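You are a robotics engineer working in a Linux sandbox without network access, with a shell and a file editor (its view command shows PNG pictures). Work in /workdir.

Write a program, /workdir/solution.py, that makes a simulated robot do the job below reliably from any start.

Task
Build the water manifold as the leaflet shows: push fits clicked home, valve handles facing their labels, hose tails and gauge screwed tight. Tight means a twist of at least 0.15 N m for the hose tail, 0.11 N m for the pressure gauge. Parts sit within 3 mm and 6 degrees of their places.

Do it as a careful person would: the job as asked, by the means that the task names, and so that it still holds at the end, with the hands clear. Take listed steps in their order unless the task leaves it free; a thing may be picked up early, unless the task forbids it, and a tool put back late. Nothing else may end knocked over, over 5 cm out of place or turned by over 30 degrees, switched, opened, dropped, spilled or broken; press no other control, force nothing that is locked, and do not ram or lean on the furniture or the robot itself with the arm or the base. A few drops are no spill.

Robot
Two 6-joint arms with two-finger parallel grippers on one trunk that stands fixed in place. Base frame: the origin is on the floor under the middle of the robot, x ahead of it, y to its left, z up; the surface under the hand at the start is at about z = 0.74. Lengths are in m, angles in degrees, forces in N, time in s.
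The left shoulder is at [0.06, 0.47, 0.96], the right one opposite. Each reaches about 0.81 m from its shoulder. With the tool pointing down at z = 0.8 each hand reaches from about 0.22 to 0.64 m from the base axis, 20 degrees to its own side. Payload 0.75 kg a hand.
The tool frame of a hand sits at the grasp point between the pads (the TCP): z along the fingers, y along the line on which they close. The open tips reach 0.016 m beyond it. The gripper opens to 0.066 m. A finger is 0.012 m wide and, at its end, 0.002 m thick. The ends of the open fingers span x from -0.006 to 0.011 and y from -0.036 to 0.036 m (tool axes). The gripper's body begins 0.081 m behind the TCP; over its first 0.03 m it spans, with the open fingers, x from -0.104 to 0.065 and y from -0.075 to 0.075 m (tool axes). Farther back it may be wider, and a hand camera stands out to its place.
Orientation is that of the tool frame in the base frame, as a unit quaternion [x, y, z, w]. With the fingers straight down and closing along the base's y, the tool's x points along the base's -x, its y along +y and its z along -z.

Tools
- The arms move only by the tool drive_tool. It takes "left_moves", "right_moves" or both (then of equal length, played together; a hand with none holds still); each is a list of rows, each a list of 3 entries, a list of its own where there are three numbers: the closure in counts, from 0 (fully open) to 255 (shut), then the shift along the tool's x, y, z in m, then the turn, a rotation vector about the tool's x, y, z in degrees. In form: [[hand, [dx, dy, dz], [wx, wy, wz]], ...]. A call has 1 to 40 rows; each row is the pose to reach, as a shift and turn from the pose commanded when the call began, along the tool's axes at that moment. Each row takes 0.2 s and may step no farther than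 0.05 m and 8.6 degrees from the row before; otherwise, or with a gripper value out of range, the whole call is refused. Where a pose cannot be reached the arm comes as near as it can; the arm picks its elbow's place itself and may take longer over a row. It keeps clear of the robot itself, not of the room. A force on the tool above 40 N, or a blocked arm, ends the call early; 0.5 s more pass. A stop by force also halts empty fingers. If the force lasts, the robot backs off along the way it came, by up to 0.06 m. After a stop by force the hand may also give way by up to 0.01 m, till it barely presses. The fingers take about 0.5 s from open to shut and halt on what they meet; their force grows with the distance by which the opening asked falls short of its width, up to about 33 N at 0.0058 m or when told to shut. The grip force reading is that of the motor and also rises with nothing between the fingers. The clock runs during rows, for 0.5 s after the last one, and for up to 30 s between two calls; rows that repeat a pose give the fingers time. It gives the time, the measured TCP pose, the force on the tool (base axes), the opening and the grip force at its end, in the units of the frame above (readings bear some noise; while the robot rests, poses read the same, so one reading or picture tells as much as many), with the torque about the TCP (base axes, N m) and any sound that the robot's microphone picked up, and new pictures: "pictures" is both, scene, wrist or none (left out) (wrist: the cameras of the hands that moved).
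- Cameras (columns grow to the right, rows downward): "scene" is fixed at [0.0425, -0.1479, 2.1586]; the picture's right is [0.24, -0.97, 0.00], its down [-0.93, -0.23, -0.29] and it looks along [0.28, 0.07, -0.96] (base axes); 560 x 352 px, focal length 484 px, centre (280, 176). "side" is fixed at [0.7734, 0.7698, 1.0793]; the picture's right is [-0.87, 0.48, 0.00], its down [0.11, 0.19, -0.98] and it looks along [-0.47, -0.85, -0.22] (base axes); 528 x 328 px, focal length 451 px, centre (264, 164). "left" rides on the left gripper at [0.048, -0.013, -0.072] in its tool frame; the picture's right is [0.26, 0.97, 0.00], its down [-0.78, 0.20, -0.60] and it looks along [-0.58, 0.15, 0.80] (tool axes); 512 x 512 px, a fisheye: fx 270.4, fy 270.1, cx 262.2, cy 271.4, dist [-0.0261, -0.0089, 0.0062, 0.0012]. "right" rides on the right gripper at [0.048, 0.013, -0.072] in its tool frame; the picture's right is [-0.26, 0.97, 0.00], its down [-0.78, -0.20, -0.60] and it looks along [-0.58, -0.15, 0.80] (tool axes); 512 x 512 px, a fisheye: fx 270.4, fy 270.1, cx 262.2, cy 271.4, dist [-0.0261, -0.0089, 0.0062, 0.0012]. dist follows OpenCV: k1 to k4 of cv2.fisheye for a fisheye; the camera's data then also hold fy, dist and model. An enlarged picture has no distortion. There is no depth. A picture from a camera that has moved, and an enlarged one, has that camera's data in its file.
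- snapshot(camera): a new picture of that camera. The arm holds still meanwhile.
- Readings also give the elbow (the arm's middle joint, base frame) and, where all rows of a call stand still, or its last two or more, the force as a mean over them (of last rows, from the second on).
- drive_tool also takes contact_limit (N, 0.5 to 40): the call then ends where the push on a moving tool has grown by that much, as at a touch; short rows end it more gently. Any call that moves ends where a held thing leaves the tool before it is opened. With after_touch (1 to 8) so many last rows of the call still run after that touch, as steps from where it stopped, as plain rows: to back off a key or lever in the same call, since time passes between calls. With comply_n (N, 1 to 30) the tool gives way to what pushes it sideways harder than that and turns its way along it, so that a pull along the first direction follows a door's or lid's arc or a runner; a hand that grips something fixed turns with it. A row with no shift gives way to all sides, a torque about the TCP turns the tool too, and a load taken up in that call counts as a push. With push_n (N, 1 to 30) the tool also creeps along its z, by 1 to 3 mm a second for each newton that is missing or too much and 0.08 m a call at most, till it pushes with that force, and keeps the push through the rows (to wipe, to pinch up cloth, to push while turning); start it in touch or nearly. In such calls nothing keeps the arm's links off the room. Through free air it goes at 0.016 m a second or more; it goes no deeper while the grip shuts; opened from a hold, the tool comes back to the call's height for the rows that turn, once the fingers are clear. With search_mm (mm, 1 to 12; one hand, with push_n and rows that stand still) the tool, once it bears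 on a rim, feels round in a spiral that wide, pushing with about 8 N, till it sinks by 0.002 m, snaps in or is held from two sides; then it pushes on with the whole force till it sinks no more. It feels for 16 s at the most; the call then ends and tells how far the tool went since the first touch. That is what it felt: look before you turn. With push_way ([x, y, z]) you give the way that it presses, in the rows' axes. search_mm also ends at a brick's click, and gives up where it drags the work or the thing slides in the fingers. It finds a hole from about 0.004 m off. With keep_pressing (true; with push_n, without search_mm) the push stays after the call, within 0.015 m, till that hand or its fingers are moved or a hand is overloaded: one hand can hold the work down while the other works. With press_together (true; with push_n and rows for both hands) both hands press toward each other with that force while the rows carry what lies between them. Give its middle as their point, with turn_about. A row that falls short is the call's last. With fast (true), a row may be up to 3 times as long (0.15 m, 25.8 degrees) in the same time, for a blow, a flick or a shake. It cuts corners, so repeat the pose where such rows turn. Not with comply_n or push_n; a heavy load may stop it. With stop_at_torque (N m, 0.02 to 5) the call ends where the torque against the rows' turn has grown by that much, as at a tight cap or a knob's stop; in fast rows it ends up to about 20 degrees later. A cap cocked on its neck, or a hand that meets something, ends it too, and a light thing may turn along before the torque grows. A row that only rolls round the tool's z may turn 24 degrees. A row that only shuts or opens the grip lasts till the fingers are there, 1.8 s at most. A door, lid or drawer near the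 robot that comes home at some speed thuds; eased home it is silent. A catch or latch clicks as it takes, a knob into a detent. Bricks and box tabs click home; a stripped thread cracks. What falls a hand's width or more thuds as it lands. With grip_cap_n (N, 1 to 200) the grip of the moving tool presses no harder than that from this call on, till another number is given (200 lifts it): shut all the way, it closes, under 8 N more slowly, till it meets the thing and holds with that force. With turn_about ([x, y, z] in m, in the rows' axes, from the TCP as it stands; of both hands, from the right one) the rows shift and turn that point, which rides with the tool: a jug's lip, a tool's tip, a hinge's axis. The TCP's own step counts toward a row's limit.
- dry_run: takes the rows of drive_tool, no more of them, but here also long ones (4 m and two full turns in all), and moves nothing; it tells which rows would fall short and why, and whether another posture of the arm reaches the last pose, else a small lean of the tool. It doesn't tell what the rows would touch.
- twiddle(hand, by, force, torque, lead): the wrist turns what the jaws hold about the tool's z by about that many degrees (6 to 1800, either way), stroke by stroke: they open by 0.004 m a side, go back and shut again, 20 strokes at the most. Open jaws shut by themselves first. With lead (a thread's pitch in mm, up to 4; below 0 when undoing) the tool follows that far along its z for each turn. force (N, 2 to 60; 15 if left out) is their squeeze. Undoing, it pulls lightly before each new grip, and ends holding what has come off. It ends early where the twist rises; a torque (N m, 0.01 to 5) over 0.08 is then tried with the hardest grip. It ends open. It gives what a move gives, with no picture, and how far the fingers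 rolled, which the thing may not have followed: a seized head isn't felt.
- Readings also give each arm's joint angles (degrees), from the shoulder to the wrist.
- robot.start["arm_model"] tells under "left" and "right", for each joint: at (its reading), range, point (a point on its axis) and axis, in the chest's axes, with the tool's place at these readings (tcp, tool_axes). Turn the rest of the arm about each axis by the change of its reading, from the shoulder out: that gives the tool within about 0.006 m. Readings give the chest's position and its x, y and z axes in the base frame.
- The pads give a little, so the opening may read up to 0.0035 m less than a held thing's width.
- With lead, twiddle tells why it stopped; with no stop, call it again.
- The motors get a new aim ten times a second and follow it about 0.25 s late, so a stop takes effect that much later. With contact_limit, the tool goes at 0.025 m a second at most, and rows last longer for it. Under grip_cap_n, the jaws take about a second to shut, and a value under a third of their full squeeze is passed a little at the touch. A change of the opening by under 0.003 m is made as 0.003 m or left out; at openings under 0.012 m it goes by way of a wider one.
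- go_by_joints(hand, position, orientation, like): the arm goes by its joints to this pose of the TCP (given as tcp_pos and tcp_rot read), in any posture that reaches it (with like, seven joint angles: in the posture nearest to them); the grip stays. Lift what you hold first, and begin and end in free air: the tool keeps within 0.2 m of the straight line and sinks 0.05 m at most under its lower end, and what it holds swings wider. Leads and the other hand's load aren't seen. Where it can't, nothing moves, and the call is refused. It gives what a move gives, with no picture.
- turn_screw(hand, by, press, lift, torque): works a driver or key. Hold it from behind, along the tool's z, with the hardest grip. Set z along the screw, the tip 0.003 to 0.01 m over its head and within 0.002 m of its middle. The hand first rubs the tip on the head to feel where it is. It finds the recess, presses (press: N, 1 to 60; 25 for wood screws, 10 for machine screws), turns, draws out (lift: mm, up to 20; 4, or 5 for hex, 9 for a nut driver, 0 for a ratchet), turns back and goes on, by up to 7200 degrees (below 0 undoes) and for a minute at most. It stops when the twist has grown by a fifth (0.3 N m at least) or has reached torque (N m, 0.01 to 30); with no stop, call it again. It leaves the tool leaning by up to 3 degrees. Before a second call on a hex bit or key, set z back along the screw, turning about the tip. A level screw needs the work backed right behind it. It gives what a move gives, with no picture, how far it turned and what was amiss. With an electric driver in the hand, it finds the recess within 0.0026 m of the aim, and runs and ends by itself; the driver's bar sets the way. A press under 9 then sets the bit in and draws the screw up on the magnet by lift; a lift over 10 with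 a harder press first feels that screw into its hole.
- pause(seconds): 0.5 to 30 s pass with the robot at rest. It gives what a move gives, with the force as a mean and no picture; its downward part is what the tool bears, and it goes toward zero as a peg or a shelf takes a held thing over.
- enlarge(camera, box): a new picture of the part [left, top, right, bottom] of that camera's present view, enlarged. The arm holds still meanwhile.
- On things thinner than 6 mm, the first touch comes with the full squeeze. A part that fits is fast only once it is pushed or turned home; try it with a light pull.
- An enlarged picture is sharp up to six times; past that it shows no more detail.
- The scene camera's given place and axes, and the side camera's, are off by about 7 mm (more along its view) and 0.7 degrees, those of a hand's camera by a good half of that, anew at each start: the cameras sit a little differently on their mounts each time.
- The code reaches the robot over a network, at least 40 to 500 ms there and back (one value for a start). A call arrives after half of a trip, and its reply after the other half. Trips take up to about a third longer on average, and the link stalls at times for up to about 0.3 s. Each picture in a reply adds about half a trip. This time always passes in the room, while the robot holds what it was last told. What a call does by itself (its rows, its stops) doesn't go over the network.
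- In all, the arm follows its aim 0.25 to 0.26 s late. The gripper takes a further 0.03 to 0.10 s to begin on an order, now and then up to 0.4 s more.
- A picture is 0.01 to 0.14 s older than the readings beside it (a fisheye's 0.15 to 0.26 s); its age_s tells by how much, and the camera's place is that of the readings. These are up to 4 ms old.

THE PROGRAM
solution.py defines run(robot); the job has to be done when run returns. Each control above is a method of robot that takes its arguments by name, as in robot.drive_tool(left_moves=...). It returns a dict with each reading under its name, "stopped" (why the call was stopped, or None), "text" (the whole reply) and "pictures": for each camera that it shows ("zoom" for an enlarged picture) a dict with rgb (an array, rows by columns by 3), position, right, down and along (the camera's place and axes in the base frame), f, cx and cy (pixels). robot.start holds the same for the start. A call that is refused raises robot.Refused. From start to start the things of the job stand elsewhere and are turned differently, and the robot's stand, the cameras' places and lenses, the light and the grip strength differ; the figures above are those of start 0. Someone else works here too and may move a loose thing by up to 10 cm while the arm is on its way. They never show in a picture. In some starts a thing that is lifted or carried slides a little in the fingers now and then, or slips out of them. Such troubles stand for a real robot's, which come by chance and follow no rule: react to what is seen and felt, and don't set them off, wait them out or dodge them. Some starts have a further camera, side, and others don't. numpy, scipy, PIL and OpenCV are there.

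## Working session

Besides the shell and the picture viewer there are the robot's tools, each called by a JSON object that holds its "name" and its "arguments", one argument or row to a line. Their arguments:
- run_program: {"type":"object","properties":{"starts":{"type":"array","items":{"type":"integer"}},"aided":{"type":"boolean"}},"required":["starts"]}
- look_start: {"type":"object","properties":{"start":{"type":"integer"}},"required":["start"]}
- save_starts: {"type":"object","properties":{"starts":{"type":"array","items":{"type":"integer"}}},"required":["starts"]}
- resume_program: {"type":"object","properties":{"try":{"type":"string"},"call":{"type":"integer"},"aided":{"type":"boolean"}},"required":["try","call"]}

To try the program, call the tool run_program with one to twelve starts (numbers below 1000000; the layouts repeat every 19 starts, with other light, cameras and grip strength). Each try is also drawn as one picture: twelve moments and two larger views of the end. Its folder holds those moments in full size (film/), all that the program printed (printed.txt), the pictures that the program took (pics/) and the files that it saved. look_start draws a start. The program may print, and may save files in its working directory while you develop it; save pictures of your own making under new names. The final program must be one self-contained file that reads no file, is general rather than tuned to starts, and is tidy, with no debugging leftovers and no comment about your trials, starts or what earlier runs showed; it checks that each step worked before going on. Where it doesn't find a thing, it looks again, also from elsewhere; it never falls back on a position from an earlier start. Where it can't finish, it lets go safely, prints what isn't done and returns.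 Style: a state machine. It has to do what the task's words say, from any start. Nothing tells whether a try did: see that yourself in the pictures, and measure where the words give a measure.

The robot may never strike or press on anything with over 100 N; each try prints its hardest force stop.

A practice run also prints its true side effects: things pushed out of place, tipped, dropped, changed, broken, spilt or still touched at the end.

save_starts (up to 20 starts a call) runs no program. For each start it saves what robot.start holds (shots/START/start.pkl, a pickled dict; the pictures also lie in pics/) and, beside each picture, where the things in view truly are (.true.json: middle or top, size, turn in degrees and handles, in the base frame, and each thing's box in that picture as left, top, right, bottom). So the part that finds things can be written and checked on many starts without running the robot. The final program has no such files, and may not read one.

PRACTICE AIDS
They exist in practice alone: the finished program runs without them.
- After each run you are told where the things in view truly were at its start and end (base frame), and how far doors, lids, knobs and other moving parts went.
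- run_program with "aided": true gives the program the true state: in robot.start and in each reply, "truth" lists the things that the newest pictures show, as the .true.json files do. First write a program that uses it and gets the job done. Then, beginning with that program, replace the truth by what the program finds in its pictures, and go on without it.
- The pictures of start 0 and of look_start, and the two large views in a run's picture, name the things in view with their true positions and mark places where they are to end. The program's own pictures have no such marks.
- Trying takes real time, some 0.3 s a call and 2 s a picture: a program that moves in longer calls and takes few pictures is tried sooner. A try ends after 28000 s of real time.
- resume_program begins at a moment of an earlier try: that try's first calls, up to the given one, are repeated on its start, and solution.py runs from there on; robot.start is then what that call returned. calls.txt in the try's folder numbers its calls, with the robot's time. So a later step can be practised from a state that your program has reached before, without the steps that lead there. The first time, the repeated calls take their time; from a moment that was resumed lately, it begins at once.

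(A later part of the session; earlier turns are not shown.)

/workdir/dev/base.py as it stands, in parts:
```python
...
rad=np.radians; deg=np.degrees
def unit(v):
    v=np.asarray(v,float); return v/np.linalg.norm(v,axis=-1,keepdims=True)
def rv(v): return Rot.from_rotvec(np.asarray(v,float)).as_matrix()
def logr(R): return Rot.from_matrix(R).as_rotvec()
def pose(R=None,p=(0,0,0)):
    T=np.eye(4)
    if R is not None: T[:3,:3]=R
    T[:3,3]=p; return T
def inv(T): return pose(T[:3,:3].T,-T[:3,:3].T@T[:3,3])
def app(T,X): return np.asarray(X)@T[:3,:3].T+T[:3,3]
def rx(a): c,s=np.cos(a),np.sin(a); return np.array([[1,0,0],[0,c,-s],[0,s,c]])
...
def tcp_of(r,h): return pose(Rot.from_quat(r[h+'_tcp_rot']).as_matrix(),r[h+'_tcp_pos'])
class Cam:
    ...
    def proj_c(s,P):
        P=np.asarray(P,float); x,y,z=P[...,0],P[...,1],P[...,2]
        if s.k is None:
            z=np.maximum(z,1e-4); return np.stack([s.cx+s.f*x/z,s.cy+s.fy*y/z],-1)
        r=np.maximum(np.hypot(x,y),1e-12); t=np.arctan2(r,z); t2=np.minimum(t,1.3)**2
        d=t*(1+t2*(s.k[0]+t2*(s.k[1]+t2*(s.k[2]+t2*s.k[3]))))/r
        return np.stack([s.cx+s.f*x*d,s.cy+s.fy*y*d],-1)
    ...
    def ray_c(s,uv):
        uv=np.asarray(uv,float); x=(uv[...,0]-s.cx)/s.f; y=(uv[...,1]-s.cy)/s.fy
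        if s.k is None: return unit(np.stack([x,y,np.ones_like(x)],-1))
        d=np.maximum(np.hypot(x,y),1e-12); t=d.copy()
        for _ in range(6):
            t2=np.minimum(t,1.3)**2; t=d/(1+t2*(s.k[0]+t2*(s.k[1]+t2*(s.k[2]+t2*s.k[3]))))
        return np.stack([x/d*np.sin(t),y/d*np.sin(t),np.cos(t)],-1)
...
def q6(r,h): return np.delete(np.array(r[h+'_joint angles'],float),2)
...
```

View /workdir/pics/a.png

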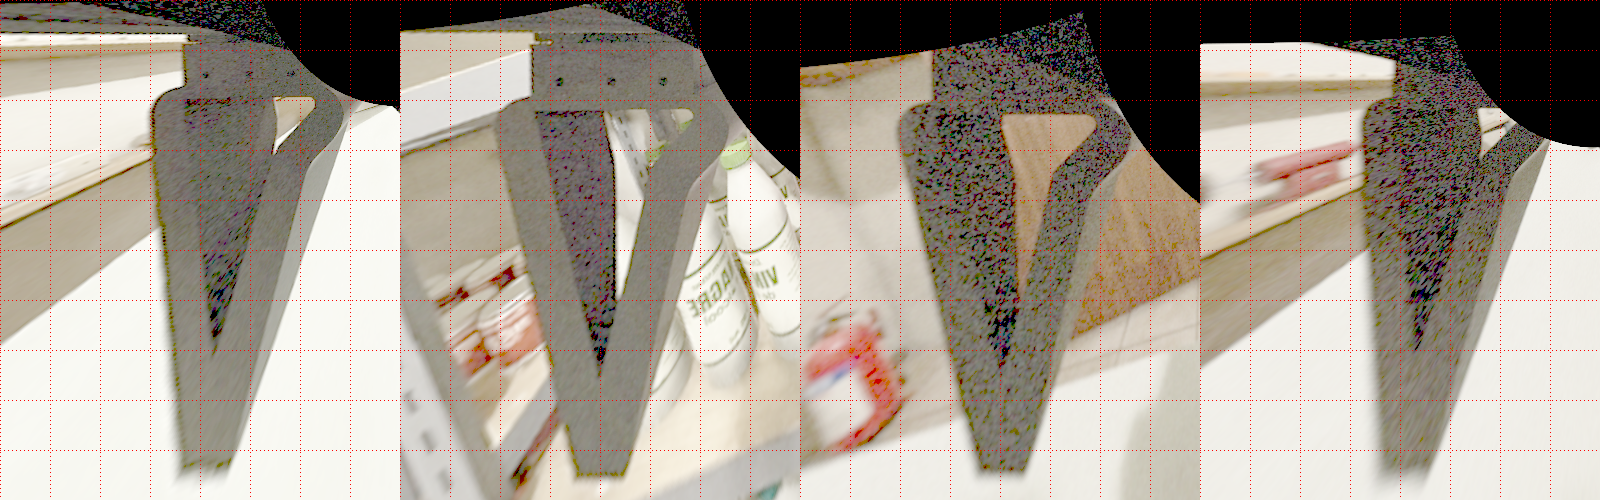

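```bash
cd /workdir/dev; cat > shapes.py <<'E'
from base import *
from scipy.spatial import ConvexHull
# ---------------------------------------------------------------- solids
COLOURS = dict(
    unknown=(120, 120, 120), pvc=(98, 50, 32), board=(138, 106, 68), wood=(196, 160, 100),
    cleat=(150, 100, 64), table=(186, 198, 186), red=(185, 42, 44), blue=(42, 84, 170),
    yellow=(212, 180, 44), white=(215, 215, 212), grey=(135, 138, 138), black=(16, 16, 16),
    brass=(150, 112, 32), steel=(150, 148, 140), hole=(52, 36, 22), bore=(30, 17, 12),
    finger=(14, 14, 14))
MAT = {name: i for i, name in enumerate(COLOURS)}
MM = 1e-3


class Revolved:
    """A solid of revolution about its own z. The profile runs from the bottom over the
    outside to the top: (z, r, material of the stretch that ends here), in mm."""

    def __init__(self, profile, frame=None):
        self.frame = pose() if frame is None else frame
        self.back = inv(self.frame)
        self.z, self.r = (np.array([p[k] for p in profile], float) * MM for k in (0, 1))
        self.mat = np.array([MAT[p[2]] for p in profile[1:]])
        self.centre = app(self.frame, [0, 0, (self.z.min() + self.z.max()) / 2])
        self.size = np.hypot(np.ptp(self.z) / 2, self.r.max())
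        dz, dr = np.diff(self.z), np.diff(self.r)
        self.flat = np.abs(dz) < 1e-7
        self.slope = dr / np.where(self.flat, 1, dz)
        self.normal = unit(np.stack([dz, -dr], 1))

    def hit(self, eye, rays):
        o, d = app(self.back, eye), rays @ self.back[:3, :3].T
        k, z0, z1, r0, r1 = self.slope, self.z[:-1], self.z[1:], self.r[:-1], self.r[1:]
        dz = d[:, 2:] + 1e-12
        ro = r0 + k * (o[2] - z0)
        a = (d[:, :1] ** 2 + d[:, 1:2] ** 2) - (k * dz) ** 2 + 1e-14
        b = (d[:, :2] @ o[:2])[:, None] - ro * k * dz
        disc = b * b - a * (o[0] ** 2 + o[1] ** 2 - ro * ro)
        root = np.sqrt(np.maximum(disc, 0))
        best = np.full(a.shape, np.inf)
        for t in ((-b - root) / a, (-b + root) / a):
            z = o[2] + t * dz
            ok = (disc > 0) & (t > 0) & ((z - z0) * (z - z1) <= 0) & ~self.flat
            best = np.where(ok & (t < best), t, best)
        t = (z0 - o[2]) / dz
        r = np.hypot(o[0] + t * d[:, :1], o[1] + t * d[:, 1:2])
        best = np.where(self.flat & (t > 0) & ((r - r0) * (r - r1) <= 0), t, best)
        i = best.argmin(1)
        t = best[np.arange(len(d)), i]
        out = unit(o[:2] + np.where(np.isfinite(t), t, 0)[:, None] * d[:, :2] + 1e-12)
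        normal = np.c_[out * self.normal[i, :1], self.normal[i, 1]]
        return t, self.mat[i], normal @ self.frame[:3, :3].T

    def outline(self, eye, step):
        o = app(self.back, eye)
        points, tangents = [], []
        for z, r in zip(self.z, self.r):
            if r > 0:
                a = np.linspace(0, 2 * np.pi, max(10, int(2 * np.pi * r / step)), endpoint=False)
                points.append(np.c_[r * np.cos(a), r * np.sin(a), 0 * a + z])
                tangents.append(np.c_[-np.sin(a), np.cos(a), 0 * a])
        for i in np.flatnonzero(~self.flat & (self.normal[:, 0] > 0)):
            c = (self.r[i] + self.slope[i] * (o[2] - self.z[i])) / (np.hypot(o[0], o[1]) + 1e-9)
            for a in np.arctan2(o[1], o[0]) + np.arccos(c) * np.array([1, -1]) if abs(c) < 1 else ():
                ends = np.c_[self.r[i:i + 2] * np.cos(a), self.r[i:i + 2] * np.sin(a), self.z[i:i + 2]]
                add_line(points, tangents, *ends, step)
        return app(self.frame, np.vstack(points)), np.vstack(tangents) @ self.frame[:3, :3].T


class Convex:
    """The convex hull of some corners (in mm)."""

    def __init__(self, corners, material):
        self.corners = np.array(corners, float) * MM
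        self.mat = MAT[material]
        self.centre = (self.corners.min(0) + self.corners.max(0)) / 2
        self.size = np.linalg.norm(self.corners - self.centre, axis=1).max()
        hull = ConvexHull(self.corners)
        self.planes = np.unique(hull.equations.round(7), axis=0)
        self.edges = [np.intersect1d(hull.simplices[i], hull.simplices[j])
                      for i, near in enumerate(hull.neighbors) for j in near
                      if i < j and hull.equations[i, :3] @ hull.equations[j, :3] < 0.999]

    def hit(self, eye, rays):
        rate = rays @ self.planes[:, :3].T + 1e-13
        t = -(self.planes[:, :3] @ eye + self.planes[:, 3]) / rate
        entry = np.where(rate < 0, t, -np.inf)
        near, far = entry.max(1), np.where(rate > 0, t, np.inf).min(1)
        return (np.where((near <= far) & (near > 0), near, np.inf), np.full(len(rays), self.mat),
                self.planes[entry.argmax(1), :3])

    def outline(self, eye, step):
        points, tangents = [], []
        for edge in self.edges:
            add_line(points, tangents, *self.corners[edge], step)
        return np.vstack(points), np.vstack(tangents)


def add_line(points, tangents, a, b, step):
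    n = int(np.linalg.norm(b - a) / step + 0.6)
    points.append(a + (b - a) * ((np.arange(n) + 0.5) / max(n, 1))[:, None])
    tangents.append(np.tile(unit(b - a), (n, 1)))


def box(x, y, z, material):
    return Convex([(a, b, c) for a in x for b in y for c in z], material)


def cast(bodies, rays):
    """The first hit of rays from the origin on bodies [(solids, pose)]: depth, material, normal."""
    depth, mat, normal = np.full(len(rays), np.inf), np.zeros(len(rays), int), np.zeros((len(rays), 3))
    for solids, T in bodies:
        eye, local = inv(T)[:3, 3], rays @ T[:3, :3]
        for solid in solids:
            to = solid.centre - eye
            along = local @ to
            i = np.flatnonzero((to @ to - along ** 2 < solid.size ** 2) & (along > -solid.size))
            if len(i):
                t, m, n = solid.hit(eye, local[i])
                first = t < depth[i]
                i = i[first]
                depth[i], mat[i], normal[i] = t[first], m[first], n[first] @ T[:3, :3].T
    return depth, mat, normal
E
cat > fit.py <<'E'
from shapes import *
# ---------------------------------------------------------------- fitting shapes to pictures
def features(rgb):
    """Red and blue against green, and brightness: logarithms, so that light cancels in a contrast."""
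    l = np.log(np.asarray(rgb, np.float32) + 12)
    return np.stack([l[..., 0] - l[..., 1], l[..., 2] - l[..., 1], 0.3 * l.mean(-1)], -1)


LOOKS = features(list(COLOURS.values()))


def twist(d):
    return pose(rv(d[3:]), d[:3])


def untwist(T):
    return np.r_[T[:3, 3], logr(T[:3, :3])]


def adjoint(T):
    """Takes a small motion in the frame T to the same motion in T's parent frame."""
    R = T[:3, :3]
    return np.block([[R, np.cross(T[:3, 3], R.T).T], [np.zeros((3, 3)), R]])


def spread(mm, degrees, frame=None):
    """A covariance of small motions, given along the axes of a frame and about its origin."""
    A = np.eye(6) if frame is None else adjoint(frame)
    return A @ np.diag(np.r_[np.ones(3) * mm * MM, np.ones(3) * rad(degrees)] ** 2) @ A.T


def lookup(image, uv):
    flat = (uv.reshape(-1, 2) - 0.5).astype(np.float32)
    rows = np.resize(flat, (len(flat) // 1024 + 1, 1024, 2))
    values = cv2.remap(image, rows, None, cv2.INTER_LINEAR, borderMode=cv2.BORDER_REPLICATE)
    return values.reshape(rows.shape[0] * 1024, -1)[:len(flat)].reshape(uv.shape[:-1] + (-1,))


class View(Cam):
    def __init__(self, picture):
        super().__init__(picture)
        self.size = np.array(self.rgb.shape[1::-1])
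        self.cache = {}

    def smooth(self, sigma):
        """The colours and the features of the picture, blurred."""
        if sigma not in self.cache:
            rgb = cv2.GaussianBlur(self.rgb.astype(np.float32), (0, 0), min(sigma, 1.2))
            look = features(rgb)
            self.cache[sigma] = rgb, cv2.GaussianBlur(look, (0, 0), sigma) if sigma > 1.2 else look
        return self.cache[sigma]

    def shows(self, uv, margin=4):
        ok = ((uv > margin) & (uv < self.size - margin)).all(-1)
        if self.k is not None:
            ok &= np.hypot(uv[..., 0] - self.cx, uv[..., 1] - self.cy) < 1.06 * self.f - margin
        return ok


class Edges:
    """The edges of a body that a view should show, with the contrast expected across each."""

    def __init__(self, view, solids, T, others, pitch=5.0, most=700):
        eye = inv(T)[:3, 3]
        P, tangent = [], []
        for solid in solids:
            reach = max(np.linalg.norm(solid.centre - eye) - 0.4 * solid.size, 0.08)
            p, t = solid.outline(eye, pitch * reach / view.f)
            P.append(p)
            tangent.append(t)
        P, tangent = np.vstack(P), np.vstack(tangent)
        Q = app(T, P)
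        uv = view.proj_c(Q)
        i = np.flatnonzero(view.shows(uv) & (Q[:, 2] > 0.01))
        bodies = [(solids, T)] + list(others)
        far = np.linalg.norm(Q, axis=1)
        i = i[cast(bodies, Q[i] / far[i, None])[0] > far[i] - 0.6 * MM]
        i = i[np.linspace(0, len(i) - 1, min(len(i), 2 * most)).astype(int)]
        along = view.proj_c(app(T, P[i] + 1e-4 * tangent[i])) - uv[i]
        n = unit(along[:, ::-1] * [1, -1] + 1e-12)
        sides = [cast(bodies, view.ray_c(uv[i] + s * 1.5 * n)) for s in (1, -1)]
        (da, ma, na), (db, mb, nb) = sides
        da, db = np.minimum(da, 9), np.minimum(db, 9)
        marked = (ma != mb) | (np.abs(da - db) > 0.004 + 0.02 * far[i]) | ((na * nb).sum(1) < 0.75)
        clear = np.abs(np.minimum(da, db) - far[i]) < 0.005 + 8 * far[i] / view.f
        keep = marked & clear & (np.linalg.norm(along, axis=1) > 0.25e-4 * view.f / far[i])
        if not any(getattr(s, 'mat', None) is MAT['finger'] for s in solids):
            keep &= (ma != MAT['finger']) & (mb != MAT['finger'])
        self.view, self.P, self.n = view, P[i][keep], n[keep]
        self.sides = np.c_[ma, mb][keep]
        contrast = LOOKS[ma[keep]] - LOOKS[mb[keep]]
        self.strength = np.linalg.norm(contrast, axis=1)
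        self.signed = (self.sides.min(1) > 0) & (self.strength > 0.07)
        self.way = unit(contrast + 1e-9)

    def place(self, T):
        """The edges' pixels, and how these move with a small motion of the body."""
        uv = self.view.proj_c(app(T, self.P))
        shift = np.stack([self.view.proj_c(app(T, self.P + 1e-5 * e)) - uv for e in np.eye(3)], 2) / 1e-5
        return uv, np.concatenate([shift, np.cross(self.P[:, None], shift)], 2)

    def match(self, contrast):
        """How well measured contrasts (edges by trials by features) suit the expected ones, 0 to 1."""
        size = np.linalg.norm(contrast, axis=2) + 1e-6
        part = np.einsum('ijk,ik->ij', contrast, self.way)
        signed = np.maximum(part, 0) * (0.3 + 0.7 * (part / size) ** 2)
        scale = np.clip(0.35 * self.strength, 0.04, 0.3)[:, None]
        return np.where(self.signed[:, None], signed / (signed + scale), 0.6 * size / (size + 0.1))

    def candidates(self, T, reach):
        """Up to three edges of the picture across each model edge: offsets in pixels and their worth."""
        rgb, look = self.view.smooth(0.8)
        uv = self.view.proj_c(app(T, self.P))
        s = np.arange(-reach - 2, reach + 2.01, 0.5)
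        line = uv[:, None] + s[:, None] * self.n[:, None]
        aside = self.n[:, None, ::-1] * [1.3, -1.3]
        colours, looks = (sum(lookup(im, line + k * aside) for k in (-1, 0, 1)) / 3 for im in (rgb, look))
        worth = self.match(looks[:, 6:] - looks[:, :-6])[:, 1:-1]
        slope = np.linalg.norm(colours[:, 2:] - colours[:, :-2], axis=2)[:, 2:-2]
        before, here, after = slope[:, :-2], slope[:, 1:-1], slope[:, 2:]
        worth = worth * ((here >= before) & (here > after)) * here / (here + 1.5)
        offset = s[4:-4] + 0.25 * (after - before) / np.maximum(2 * here - before - after, 1e-6)
        best = np.argsort(-worth, axis=1)[:, :3]
        return uv, np.take_along_axis(offset, best, 1), np.take_along_axis(worth, best, 1)


class Fit:
    """A body's pose in the camera's frame, its covariance, and the share of its edges that were found."""

    def __init__(self, T, cov, share, count):
        self.T, self.cov, self.share, self.count = T, cov, share, count


def search(views, solids, T, cov, others=(), rounds=6, trials=400):
    """Coarse alignment: draws poses from the prior and narrows in on those that suit the pictures."""
    random = np.random.default_rng(1)
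    sets = [e for e in (Edges(v, solids, T, others, 8, 130) for v in views) if len(e.P) > 4]
    if not sets:
        return T
    placed = [e.place(T) for e in sets]
    prior = np.linalg.inv(cov)
    mean, wide = np.zeros(6), cov
    for k in range(rounds):
        d = mean + random.standard_normal((trials * (3 if k == 0 else 1), 6)) @ np.linalg.cholesky(wide).T
        d[0] = mean
        score, total = 0, 0
        for e, (uv, J) in zip(sets, placed):
            blur = np.sqrt(np.einsum('nik,kl,nil->n', J, wide, J).mean() / 2)
            sigma = min((1.2, 2.0, 3.0, 4.5), key=lambda s: abs(s - 0.3 * blur))
            look, across = e.view.smooth(sigma)[1], 1.4 * sigma * e.n[:, None]
            at = uv[:, None] + (J @ d.T).transpose(0, 2, 1)
            score = score + (e.match(lookup(look, at + across) - lookup(look, at - across)) * e.view.shows(at)).sum(0)
            total += len(uv)
        score = score / total - 0.002 * np.einsum('ni,ij,nj->n', d, prior, d)
        elite = d[np.argsort(-score)[:trials // 16]]
        mean = elite[:6].mean(0)
        wide = 0.7 * np.cov(elite.T) + 0.15 * wide
    return T @ twist(elite[0])


def refine(views, solids, T, cov, others=(), start=None, reaches=(7, 3)):
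    """Fine alignment on the pictures' edges, with the prior (T, cov)."""
    prior, now = np.linalg.inv(cov), T if start is None else start
    info, found, count = prior, 0, 0
    for reach in reaches:
        sets = [e for e in (Edges(v, solids, now, others) for v in views) if len(e.P) > 4]
        if not sets:
            break
        seen = [e.candidates(now, reach) for e in sets]
        for sigma in np.geomspace(0.6 * reach, max(0.7, 0.15 * reach), 5):
            info, pull, found, count = prior.copy(), -prior @ untwist(inv(T) @ now), 0, 0
            for e, (origin, offset, worth) in zip(sets, seen):
                uv, J = e.place(now)
                miss = offset - ((uv - origin) * e.n).sum(1)[:, None]
                weight = worth * np.exp(-0.25 * (miss / sigma) ** 2)
                i = np.arange(len(uv)), weight.argmax(1)
                miss, weight, J = miss[i], weight[i], np.einsum('ni,nik->nk', e.n, J)
                info += J.T @ (J * weight[:, None]) * 0.3
                pull += J.T @ (weight * miss) * 0.3
                found += np.minimum(weight / np.where(e.signed, 0.3, 0.15), 1) @ np.where(e.signed, 1, 0.4)
                count += np.where(e.signed, 1, 0.4).sum()
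            now = now @ twist(np.linalg.solve(info, pull))
    return Fit(now, np.linalg.inv(info), found / max(count, 1), count)


def align(views, solids, T, cov, others=()):
    return refine(views, solids, T, cov, others, search(views, solids, T, cov, others))
E
cat > dbg.py <<'E'
from fit import *
import pickle
np.set_printoptions(suppress=True,linewidth=200,precision=2)
def draw(view,items,others=(),scale=1,gamma=0.7,im=None):
    if im is None: im=cv2.resize((255*(view.rgb/255.)**gamma).astype(np.uint8),None,fx=scale,fy=scale,interpolation=cv2.INTER_CUBIC)
    for solids,T,col in items:
        e=Edges(view,solids,T,others)
        for p in view.proj_c(app(T,e.P)): cv2.circle(im,(int((p[0]*scale-.5)*16),int((p[1]*scale-.5)*16)),12,col,-1,cv2.LINE_AA,4)
    return im
def sheet(ims,cols,path='/workdir/pics/a.png',scale=1):
    h=max(i.shape[0] for i in ims); w=max(i.shape[1] for i in ims)
    ims=[np.pad(i,((0,h-i.shape[0]),(0,w-i.shape[1]),(0,0))) for i in ims]
    while len(ims)%cols: ims.append(ims[0]*0)
    m=np.vstack([np.hstack(ims[i:i+cols]) for i in range(0,len(ims),cols)])
    if scale!=1: m=cv2.resize(m,None,fx=scale,fy=scale,interpolation=cv2.INTER_AREA)
    cv2.imwrite(path,m[...,::-1])
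def label(im,t):
    cv2.putText(im,t,(4,16),0,0.5,(0,0,0),3); cv2.putText(im,t,(4,16),0,0.5,(255,255,0),1); return im
def render(view,bodies):
    u,v=np.meshgrid(np.arange(view.size[0])+.5,np.arange(view.size[1])+.5)
    rays=view.ray_c(np.stack([u,v],-1).reshape(-1,2)); d,m,n=cast(bodies,rays)
    C=np.array(list(COLOURS.values()))[m]*(0.5+0.5*np.abs((n*rays).sum(1)))[:,None]
    return C.reshape(u.shape+(3,)).astype(np.uint8)
def bundle(build,par,shots,sig=None,iters=4,reach=4,fixed_pose=False,verbose=True):
    """build(par)->solids (or build(par,shot)); shots: dicts with views,T,cov,T0,others. Gauss-Newton on dimensions and poses."""
    from scipy.spatial import cKDTree
    names=list(par); par=dict(par); p0=dict(par); K=len(names)
    for it in range(iters):
        H=np.diag([1/((sig or {}).get(k,3.0))**2 for k in names]); g=H@np.array([p0[k]-par[k] for k in names]); rms=[]
        for s in shots:
            solids=build(par,s)
            f=refine(s['views'],solids,s['T0'],s['cov'],s['others'],s['T'],reaches=(reach,)); s['T']=f.T; s['share']=f.share
            alt=[build({**par,k:par[k]+0.02},s) for k in names]; eye=inv(s['T'])[:3,3]
            A=np.zeros((6+K,6+K)); b=np.zeros(6+K); L=np.linalg.inv(s['cov']); A[:6,:6]=L; b[:6]=-L@untwist(inv(s['T0'])@s['T'])
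            for v in s['views']:
                e=Edges(v,solids,s['T'],s['others'])
                if len(e.P)<5: continue
                uv,off,w=e.candidates(s['T'],reach); w=w*np.exp(-0.25*(off/(reach/3))**2); i=np.arange(len(uv)),w.argmax(1); off,w=off[i],w[i]*0.3
                J=np.einsum('ni,nik->nk',e.n,e.place(s['T'])[1]); D=np.zeros((len(uv),K))
                def outl(S):
                    o=[x.outline(eye,5*max(np.linalg.norm(y.centre-eye)-0.4*y.size,0.08)/v.f) for x,y in zip(S,solids)]
                    return o
                o0=outl(solids); own=cKDTree(np.vstack([x[0] for x in o0])).query(e.P)[1]; owner=np.concatenate([np.full(len(x[0]),j) for j,x in enumerate(o0)])[own]
                for k,S in enumerate(alt):
                    for j in np.unique(owner):
                        a,c=S[j],solids[j]
                        if isinstance(a,Convex):
                            if np.array_equal(a.corners,c.corners): continue
                        elif np.array_equal(a.z,c.z) and np.array_equal(a.r,c.r) and np.array_equal(a.frame,c.frame): continue
                        m=owner==j; Pn,Tn=a.outline(eye,5*max(np.linalg.norm(c.centre-eye)-0.4*c.size,0.08)/v.f); dist,q=cKDTree(Pn).query(e.P[m])
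                        dP=Pn[q]-e.P[m]; dP-=Tn[q]*(dP*Tn[q]).sum(1)[:,None]; dP[np.linalg.norm(dP,axis=1)>1e-4]=0
                        D[m,k]=(J[m,:3]*dP).sum(1)/0.02
                JJ=np.c_[J,D]; A+=JJ.T@(JJ*w[:,None]); b+=JJ.T@(w*off); rms.append(np.sqrt((w*off**2).sum()/w.sum()))
            X=np.linalg.solve(A[:6,:6],np.c_[A[:6,6:],b[:6]]); H=H+A[6:,6:]-A[6:,:6]@X[:,:-1]; g=g+b[6:]-A[6:,:6]@X[:,-1]; s['X']=X
        d=np.linalg.solve(H,g); sd=np.sqrt(np.diag(np.linalg.inv(H)))
        for s in shots: s['T']=s['T']@twist(s['X'][:,-1]-s['X'][:,:-1]@d)
        for k,x in zip(names,d): par[k]+=x
        if verbose: print('it',it,'rms %.2f'%np.mean(rms),'share %.2f'%np.mean([s['share'] for s in shots]),flush=True)
    print(' '.join(f'{k}={par[k]:.2f}({x:.2f})' for k,x in zip(names,sd)))
    return par
E
cat > wm.py <<'E'
from dbg import *
WP=dict(px=11.5,pz=786.,rt=16.5,rp=13.5,tee=29.,ro=16.3,ri=12.9,zs=820.,pitch=85.,zp=764.,lx=-38.5,lw=35.,lh=10.,cap0=168.,cap1=188.,rc=19.5,cap2=170.,cap3=188.,rc2=19.,sw=7.,sy=85.,rs=14.5,
 zst=764.,Ly=250.,Lx=15.,Ry=-250.,Rx=15.,By=-320.,Bx=-15.,sl=95.,sw2=20.,sl2=65.,h1=13.5,h2=8.5,h3=7.,zc=760.,cw=10.,bx=-20.)
def disc(x,y,z,r,m): return Revolved([(z,r,m),(z+.05,r,m),(z+.05,0,m)],pose(None,[x*MM,y*MM,0]))
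def world(p,shot=None):
    g=type('o',(),p); S=[]
    S.append(box((-55,55),(-190,190),(752,g.zp),'wood'))
    for k,m in enumerate(('red','blue','yellow','white')):
        y=(1.5-k)*g.pitch
        S.append(box((g.lx-g.lh,g.lx+g.lh),(y-g.lw,y+g.lw),(g.zp,g.zp+.2),m))
        S.append(Revolved([(g.pz+8,g.ro,'pvc'),(g.zs,g.ro,'pvc'),(g.zs,g.ri,'pvc'),(g.zs-17,g.ri,'bore'),(g.zs-17,0,'bore')],pose(None,[g.px*MM,y*MM,0])))
    F=pose(rx(-np.pi/2),[g.px*MM,0,g.pz*MM])
    for k in range(4):
        y=(1.5-k)*g.pitch
        S.append(Revolved([(y-g.tee,0,'pvc'),(y-g.tee,g.rt,'pvc'),(y+g.tee,g.rt,'pvc'),(y+g.tee,0,'pvc')],F))
    S.append(Revolved([(-g.cap2,g.rp,'pvc'),(g.cap0,g.rp,'pvc')],F))
    S.append(Revolved([(g.cap0,0,'blue'),(g.cap0,g.rc,'blue'),(g.cap1-2,g.rc,'blue'),(g.cap1,g.rc-2,'blue'),(g.cap1,0,'blue')],F))
    S.append(Revolved([(-g.cap3,0,'pvc'),(-g.cap3,g.rc2-2,'pvc'),(-g.cap3+2,g.rc2,'pvc'),(-g.cap2,g.rc2,'pvc'),(-g.cap2,0,'pvc')],F))
    for y in (-g.sy,g.sy):
        S.append(Revolved([(y-g.sw,0,'steel'),(y-g.sw,g.rs,'steel'),(y+g.sw,g.rs,'steel'),(y+g.sw,0,'steel')],F))
    S.append(box((g.bx-165,g.bx+165),(-400,400),(740,752),'board'))
    for x,y,l,holes in ((g.Lx,g.Ly,g.sl,[(d,g.h1) for d in (-70,0,70)]),(g.Rx,g.Ry,g.sl,[(d,g.h2) for d in (-70,0,70)]),(g.Bx,g.By,g.sl2,[(-40,g.h1),(40,g.h3)])):
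        S.append(box((x-l,x+l),(y-g.sw2,y+g.sw2),(752,g.zst),'wood'))
        S+=[disc(x+d,y,g.zst,r,'hole') for d,r in holes]
    return S
TABLE=[box((-260,400),(-700,700),(730,740),'table')]
def fingers(opening,grow=0):
    out=[]
    for s in (-1,1):
        y=opening*500+1
        out.append(Convex([(x+np.sign(x-2)*grow,s*yy,z) for z,xs,t in ((16+grow,(-3,9),2),(-45,(-22,28),28),(-62,(-24,34),32)) for x in xs for yy in (y-grow,y+t+grow)],'finger'))
    return out
E
cat > t2.py <<'E'
from wm import *
import time
log=pickle.load(open('../runs/005_start13/log.pkl','rb'))
W=pose(None,[0.515,0.01,0]); S=world(WP); ims=[]; shots=[]
for h,T,r in log:
    if h=='scene' or not r['pictures']: continue
    v=View(r['pictures'][h]); T0=inv(v.T)@W; tc=tcp_of(r,h)
    oth=[(fingers(r[h+'_opening'],5),inv(v.T)@tc),(TABLE,T0)]
    t=time.time(); cov=spread(8,2.5,inv(W)@tc)
    f=align([v],S,T0,cov,oth)
    C=W@inv(f.T); E=C@inv(v.T)
    print(h,q6(r,h),'share %.2f n %d'%(f.share,f.count),'tcp err',(app(E,tc[:3,3])-tc[:3,3])*1000,'rot',deg(logr(E[:3,:3])),'%.1fs'%(time.time()-t))
    ims.append(label(draw(v,[(S,f.T,(0,255,0))],oth),'%.2f'%f.share)); shots.append(dict(views=[v],T=f.T,T0=T0,cov=cov,others=oth,share=f.share,h=h,r=r))
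pickle.dump(shots,open('shots13.pkl','wb'))
sheet([ims[i] for i in (1,3,6,12,14,18)],3)
E
python3 t2.py
```

```text
left [31.6 14.3 92.2  0.4 73.5 31.3] share 0.87 n 459 tcp err [-10.6    7.53  -1.25] rot [-0.53 -0.86 -4.19] 0.4s
left [44.1 31.6 70.8  0.4 77.7 14.4] share 0.77 n 928 tcp err [-3.91  9.32  0.1 ] rot [-1.08 -0.55 -2.17] 0.4s
left [37.4 31.7 78.6  1.3 51.2 -2.9] share 0.80 n 1120 tcp err [-11.03  -2.62  -0.68] rot [ 0.89 -0.32 -4.32] 0.4s
left [ 34.8  27.5  95.8  17.8  13.9 -21.4] share 0.83 n 1118 tcp err [-3.77  0.44  0.04] rot [ 3.52 -1.18 -3.09] 0.4s
left [42.1 34.2 81.6 -3.2 19.3  4.7] share 0.86 n 1148 tcp err [-0.64  9.5   0.23] rot [ 1.32 -2.27 -2.25] 0.4s
left [ 50.   39.3  72.6 -44.3  39.9  67.7] share 0.83 n 1213 tcp err [-1.55 -2.69 -2.56] rot [ 1.86 -0.36 -5.43] 0.4s
left [ 33.3  39.6  72.   45.2  41.2 -69.1] share 0.84 n 1284 tcp err [ 1.07  1.23 -0.18] rot [ 0.55 -4.24  0.01] 0.3s
left [42.3 36.1 81.  -3.2 19.5  5.1] share 0.86 n 1133 tcp err [0.83 1.52 0.27] rot [ 0.52 -1.44 -3.98] 0.3s
left [ 42.3  34.8  89.1 -34.9   2.7  36.4] share 0.82 n 1167 tcp err [-1.62 -2.    1.1 ] rot [ 1.43 -1.93 -2.07] 0.4s
left [35.6 17.4 94.5 -2.3 53.6  6.5] share 0.78 n 846 tcp err [ 1.76 -9.63 -3.12] rot [-1.32 -3.53 -4.68] 0.3s
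left [ 35.6  17.3  94.5  -2.6  53.9 -73. ] share 0.87 n 1207 tcp err [-0.25 -0.13 -1.14] rot [-0.49 -1.06 -2.15] 0.3s
left [  35.6   17.2   94.4   -2.4   53.7 -153.1] share 0.88 n 1229 tcp err [ 1.63 -2.89  0.03] rot [-0.52 -1.41 -2.46] 0.4s
left [  38.3   26.7   88.1    2.7   25.2 -163.7] share 0.88 n 1266 tcp err [-2.26  5.99  3.54] rot [ 2.33 -1.09 -2.34] 0.4s
left [ 35.7  17.5  94.   -2.7  53.5 -73.5] share 0.87 n 1200 tcp err [ 2.14 -2.79 -1.65] rot [ 0.73 -2.19 -5.97] 0.3s
left [31.9 20.6 93.  -0.5 70.3 31.4] share 0.86 n 536 tcp err [-3.11 -4.23 -0.89] rot [-1.05 -0.69 -6.68] 0.2s
right [31.1 14.1 92.3  0.6 73.6 30.8] share 0.85 n 568 tcp err [ -8.7  -11.24  -0.62] rot [-1.37 -1.92  1.12] 0.3s
right [44.  31.4 70.8  0.3 77.9 14.3] share 0.80 n 924 tcp err [ -0.54 -13.8   -1.17] rot [-0.75 -2.36 -1.33] 0.4s
right [37.5 31.6 78.2  1.  51.3 -2.9] share 0.83 n 1022 tcp err [-11.46   2.39  -0.01] rot [-1.97 -0.4   1.1 ] 0.4s
right [ 34.6  27.6  95.6  17.6  13.8 -21.2] share 0.84 n 1129 tcp err [-7.51  4.08 -3.06] rot [-2.93 -0.57  2.46] 0.3s
right [42.4 34.  82.5 -4.4 18.6  6.1] share 0.84 n 1165 tcp err [-3.25 -6.83 -1.46] rot [-0.45 -1.82  1.57] 0.4s
right [ 50.   39.1  72.9 -44.3  39.8  67.6] share 0.83 n 1206 tcp err [-3.66  5.35 -0.14] rot [-0.31 -1.82  4.43] 0.3s
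right [ 33.3  39.8  71.8  44.9  41.4 -69. ] share 0.86 n 1295 tcp err [-2.21  2.67 -5.63] rot [-1.48 -2.4  -1.54] 0.3s
right [42.2 36.2 80.6 -4.  19.8  5.7] share 0.85 n 1151 tcp err [-5.14  4.39 -2.07] rot [-0.29 -1.07  1.87] 0.3s
right [ 42.4  34.8  88.9 -34.6   2.8  36.2] share 0.80 n 1183 tcp err [-5.93  7.06 -0.84] rot [-0.27 -1.01  2.09] 0.3s
right [35.8 17.7 94.3 -2.6 53.5  6.8] share 0.80 n 779 tcp err [ 0.14  4.49 -3.88] rot [-0.26 -2.88  2.11] 0.3s
right [ 35.6  17.4  94.1  -2.4  54.1 -73.2] share 0.86 n 1206 tcp err [ 1.98  2.05 -1.31] rot [-0.65 -1.65 -1.03] 0.3s
right [  35.6   17.4   94.1   -2.5   54.  -153.2] share 0.87 n 1264 tcp err [ 0.86  6.56 -0.73] rot [-0.93 -2.32 -1.33] 0.4s
right [  38.    26.4   88.2    3.1   25.5 -164.2] share 0.85 n 1212 tcp err [-8.51 -0.8   2.64] rot [-3.01 -0.35  0.31] 0.4s
right [ 35.6  17.5  93.7  -2.5  54.1 -73.3] share 0.85 n 1208 tcp err [ 3.03  3.43 -1.  ] rot [-1.19 -2.31  2.34] 0.4s
right [31.8 20.7 92.9 -0.5 70.4 31.5] share 0.84 n 552 tcp err [-0.44  1.09 -0.81] rot [-0.81 -2.43  4.17] 0.3s
```

View /workdir/pics/a.png

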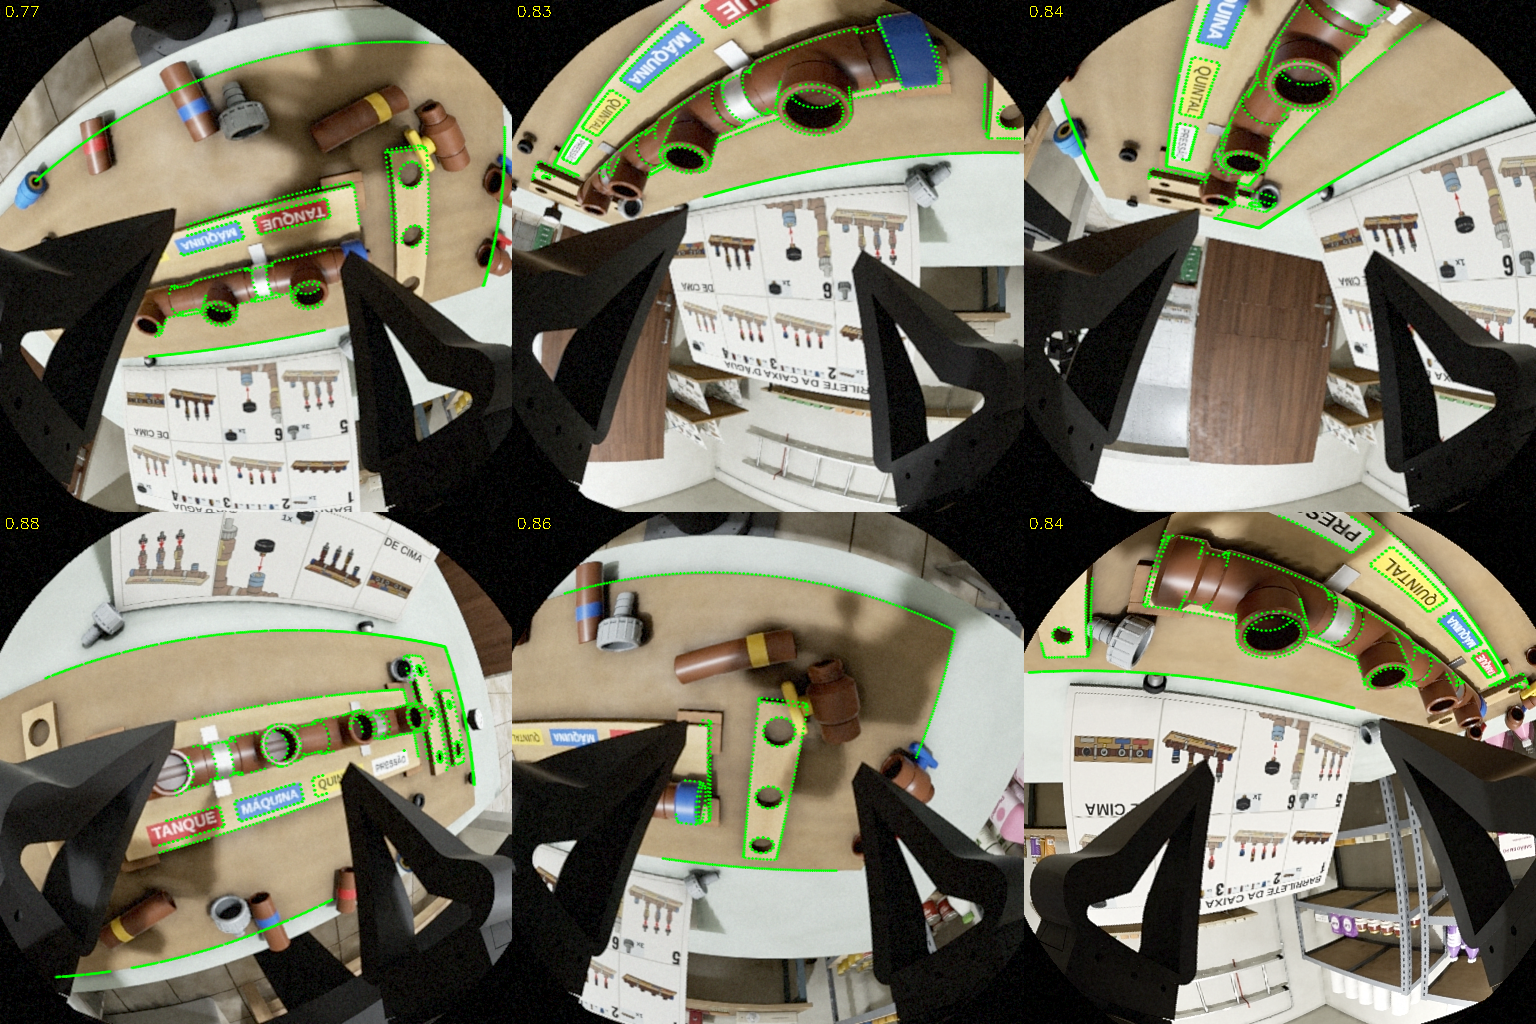

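```bash
cd /workdir/dev; cat > t3.py <<'E'
from wm import *
shots=pickle.load(open('shots13.pkl','rb'))
log=pickle.load(open('../runs/005_start13/log.pkl','rb'))
W=pose(None,[0.515,0.01,0]); S=world(WP)
vs=[View(list(r['pictures'].values())[0]) for h,T,r in log if h=='scene']
T0=inv(vs[0].T)@W; cov=spread(10,1,inv(T0)); oth=[(TABLE,T0)]
f=align(vs[:1],S,T0,cov,oth); f=refine(vs[1:],S,T0,cov,oth,f.T); print(f.share)
sc=[dict(views=vs[1:],T=f.T,T0=T0,cov=cov,others=oth)]
par=bundle(world,WP,shots[::2]+sc,iters=3,reach=4)
par=bundle(world,par,shots+sc,iters=2,reach=2.5)
pickle.dump((par,shots),open('wp.pkl','wb'))
S=world(par)
sheet([draw(v,[(S,sc[0]['T'],(0,255,0))],oth,1.5) for v in vs[1:]],2)
for s in shots:
    h,r=s['h'],s['r']; v=s['views'][0]; tc=tcp_of(r,h); E=W@inv(s['T'])@inv(v.T); q=ik(h,tc)
    print(h,q6(r,h),ik(h,E@tc)-q)
E
time python3 t3.py
```

```text
0.7492375343988881
it 0 rms 0.71 share 0.84
it 1 rms 0.63 share 0.87
it 2 rms 0.61 share 0.88
px=11.96(0.08) pz=785.26(0.19) rt=16.85(0.06) rp=15.36(0.10) tee=28.49(0.17) ro=16.62(0.05) ri=12.79(0.07) zs=818.11(0.18) pitch=85.43(0.06) zp=763.84(0.17) lx=-38.18(0.07) lw=35.18(0.09) lh=10.05(0.04) cap0=166.66(0.18) cap1=187.45(0.18) rc=18.72(0.19) cap2=168.84(0.29) cap3=187.02(0.21) rc2=18.61(0.17) sw=6.89(0.09) sy=85.55(0.11) rs=16.55(0.16) zst=762.85(0.19) Ly=251.18(0.11) Lx=15.02(0.13) Ry=-251.16(0.12) Rx=15.14(0.13) By=-321.60(0.17) Bx=-15.07(0.16) sl=95.84(0.14) sw2=19.72(0.05) sl2=65.45(0.19) h1=13.54(0.07) h2=8.50(0.09) h3=6.97(0.21) zc=760.00(3.00) cw=10.00(3.00) bx=-20.57(0.19)
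it 0 rms 0.43 share 0.88
it 1 rms 0.39 share 0.88
px=11.88(0.07) pz=786.16(0.15) rt=16.80(0.05) rp=15.30(0.08) tee=28.26(0.13) ro=16.70(0.04) ri=12.77(0.05) zs=818.94(0.14) pitch=85.38(0.05) zp=764.72(0.13) lx=-38.17(0.05) lw=35.13(0.07) lh=10.03(0.03) cap0=166.68(0.15) cap1=186.95(0.15) rc=18.73(0.14) cap2=168.37(0.30) cap3=185.97(0.19) rc2=18.65(0.16) sw=6.91(0.06) sy=85.48(0.08) rs=16.52(0.10) zst=763.93(0.15) Ly=250.87(0.11) Lx=14.93(0.11) Ry=-250.71(0.12) Rx=15.01(0.12) By=-320.96(0.16) Bx=-15.12(0.14) sl=95.95(0.13) sw2=19.78(0.04) sl2=65.72(0.19) h1=13.49(0.04) h2=8.46(0.07) h3=6.90(0.17) zc=760.00(3.00) cw=10.00(3.00) bx=-20.09(0.15)
left [31.6 14.3 92.2  0.4 73.5 31.3] [-0.77 -3.18  4.65  0.69 -2.62 -5.02]
left [44.1 31.6 70.8  0.4 77.7 14.4] [-0.81 -2.63  4.33  0.63 -2.67 -3.15]
left [37.4 31.7 78.6  1.3 51.2 -2.9] [ 0.89 -0.88  1.59  0.03 -0.18 -3.39]
left [ 34.8  27.5  95.8  17.8  13.9 -21.4] [ 0.38 -0.2  -0.34 -4.47  1.64  0.07]
left [42.1 34.2 81.6 -3.2 19.3  4.7] [-0.87 -1.37  3.07  1.55 -2.73 -5.41]
left [ 50.   39.3  72.6 -44.3  39.9  67.7] [-0.5  -0.73  1.96  0.71 -3.55 -5.59]
left [ 33.3  39.6  72.   45.2  41.2 -69.1] [ 0.6  -1.21  2.64  0.29 -4.37 -3.36]
left [42.3 36.1 81.  -3.2 19.5  5.1] [ -1.06  -0.23   0.85   8.31  -1.4  -12.42]
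left [ 42.3  34.8  89.1 -34.9   2.7  36.4] [ 0.01 -0.03  0.39 -8.69 -1.08  5.55]
left [35.6 17.4 94.5 -2.3 53.6  6.5] [ 0.56 -0.44  1.91  0.28 -5.11 -4.14]
left [ 35.6  17.3  94.5  -2.6  53.9 -73. ] [-0.26 -0.6   1.26  0.55 -1.82 -2.6 ]
left [  35.6   17.2   94.4   -2.4   53.7 -153.1] [-0.13 -0.22  0.53  0.52 -1.74 -2.8 ]
left [  38.3   26.7   88.1    2.7   25.2 -163.7] [-0.35 -0.99  0.59 -0.33  1.12 -3.28]
left [ 35.7  17.5  94.   -2.7  53.5 -73.5] [ 0.09 -0.15  0.76 -0.26 -2.12 -5.87]
left [31.9 20.6 93.  -0.5 70.3 31.4] [ 0.5  -0.98  1.75  0.24 -2.12 -6.26]
right [31.1 14.1 92.3  0.6 73.6 30.8] [ 0.03 -3.32  4.94 -2.03 -2.82 -0.46]
right [44.  31.4 70.8  0.3 77.9 14.3] [-0.39 -2.83  4.94 -2.09 -3.21  1.49]
right [37.5 31.6 78.2  1.  51.3 -2.9] [ 1.55 -0.78  1.08 -2.37  0.79  1.45]
right [ 34.6  27.6  95.6  17.6  13.8 -21.2] [ 0.96 -0.   -0.38 -5.26  1.77  2.4 ]
right [42.4 34.  82.5 -4.4 18.6  6.1] [-0.43 -1.27  3.23  0.57 -3.09 -2.89]
right [ 50.   39.1  72.9 -44.3  39.8  67.6] [ 0.14 -1.14  3.16 -3.05 -4.51 -0.23]
right [ 33.3  39.8  71.8  44.9  41.4 -69. ] [ 1.34 -0.74  2.23 -2.15 -4.4   1.21]
right [42.2 36.2 80.6 -4.  19.8  5.7] [ 0.38 -0.11  1.16  1.37 -1.87 -2.95]
right [ 42.4  34.8  88.9 -34.6   2.8  36.2] [ 0.48  0.21  0.33  3.   -1.52 -4.61]
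right [35.8 17.7 94.3 -2.6 53.5  6.8] [ 0.85 -0.39  1.85 -1.91 -3.59 -0.29]
right [ 35.6  17.4  94.1  -2.4  54.1 -73.2] [ 0.74  0.14  0.11 -2.32 -0.94  2.85]
right [  35.6   17.4   94.1   -2.5   54.  -153.2] [ 1.51  0.27 -0.04 -3.31 -1.21  4.29]
right [  38.    26.4   88.2    3.1   25.5 -164.2] [ 1.24 -0.93  0.24 -5.53  2.38  4.11]
right [ 35.6  17.5  93.7  -2.5  54.1 -73.3] [ 0.76  0.19  0.06 -2.24 -1.34 -0.66]
right [31.8 20.7 92.9 -0.5 70.4 31.5] [ 0.98 -1.27  2.18 -2.2  -2.82 -2.23]
real	0m57.316s
user	1m2.926s
sys	0m3.324s
```

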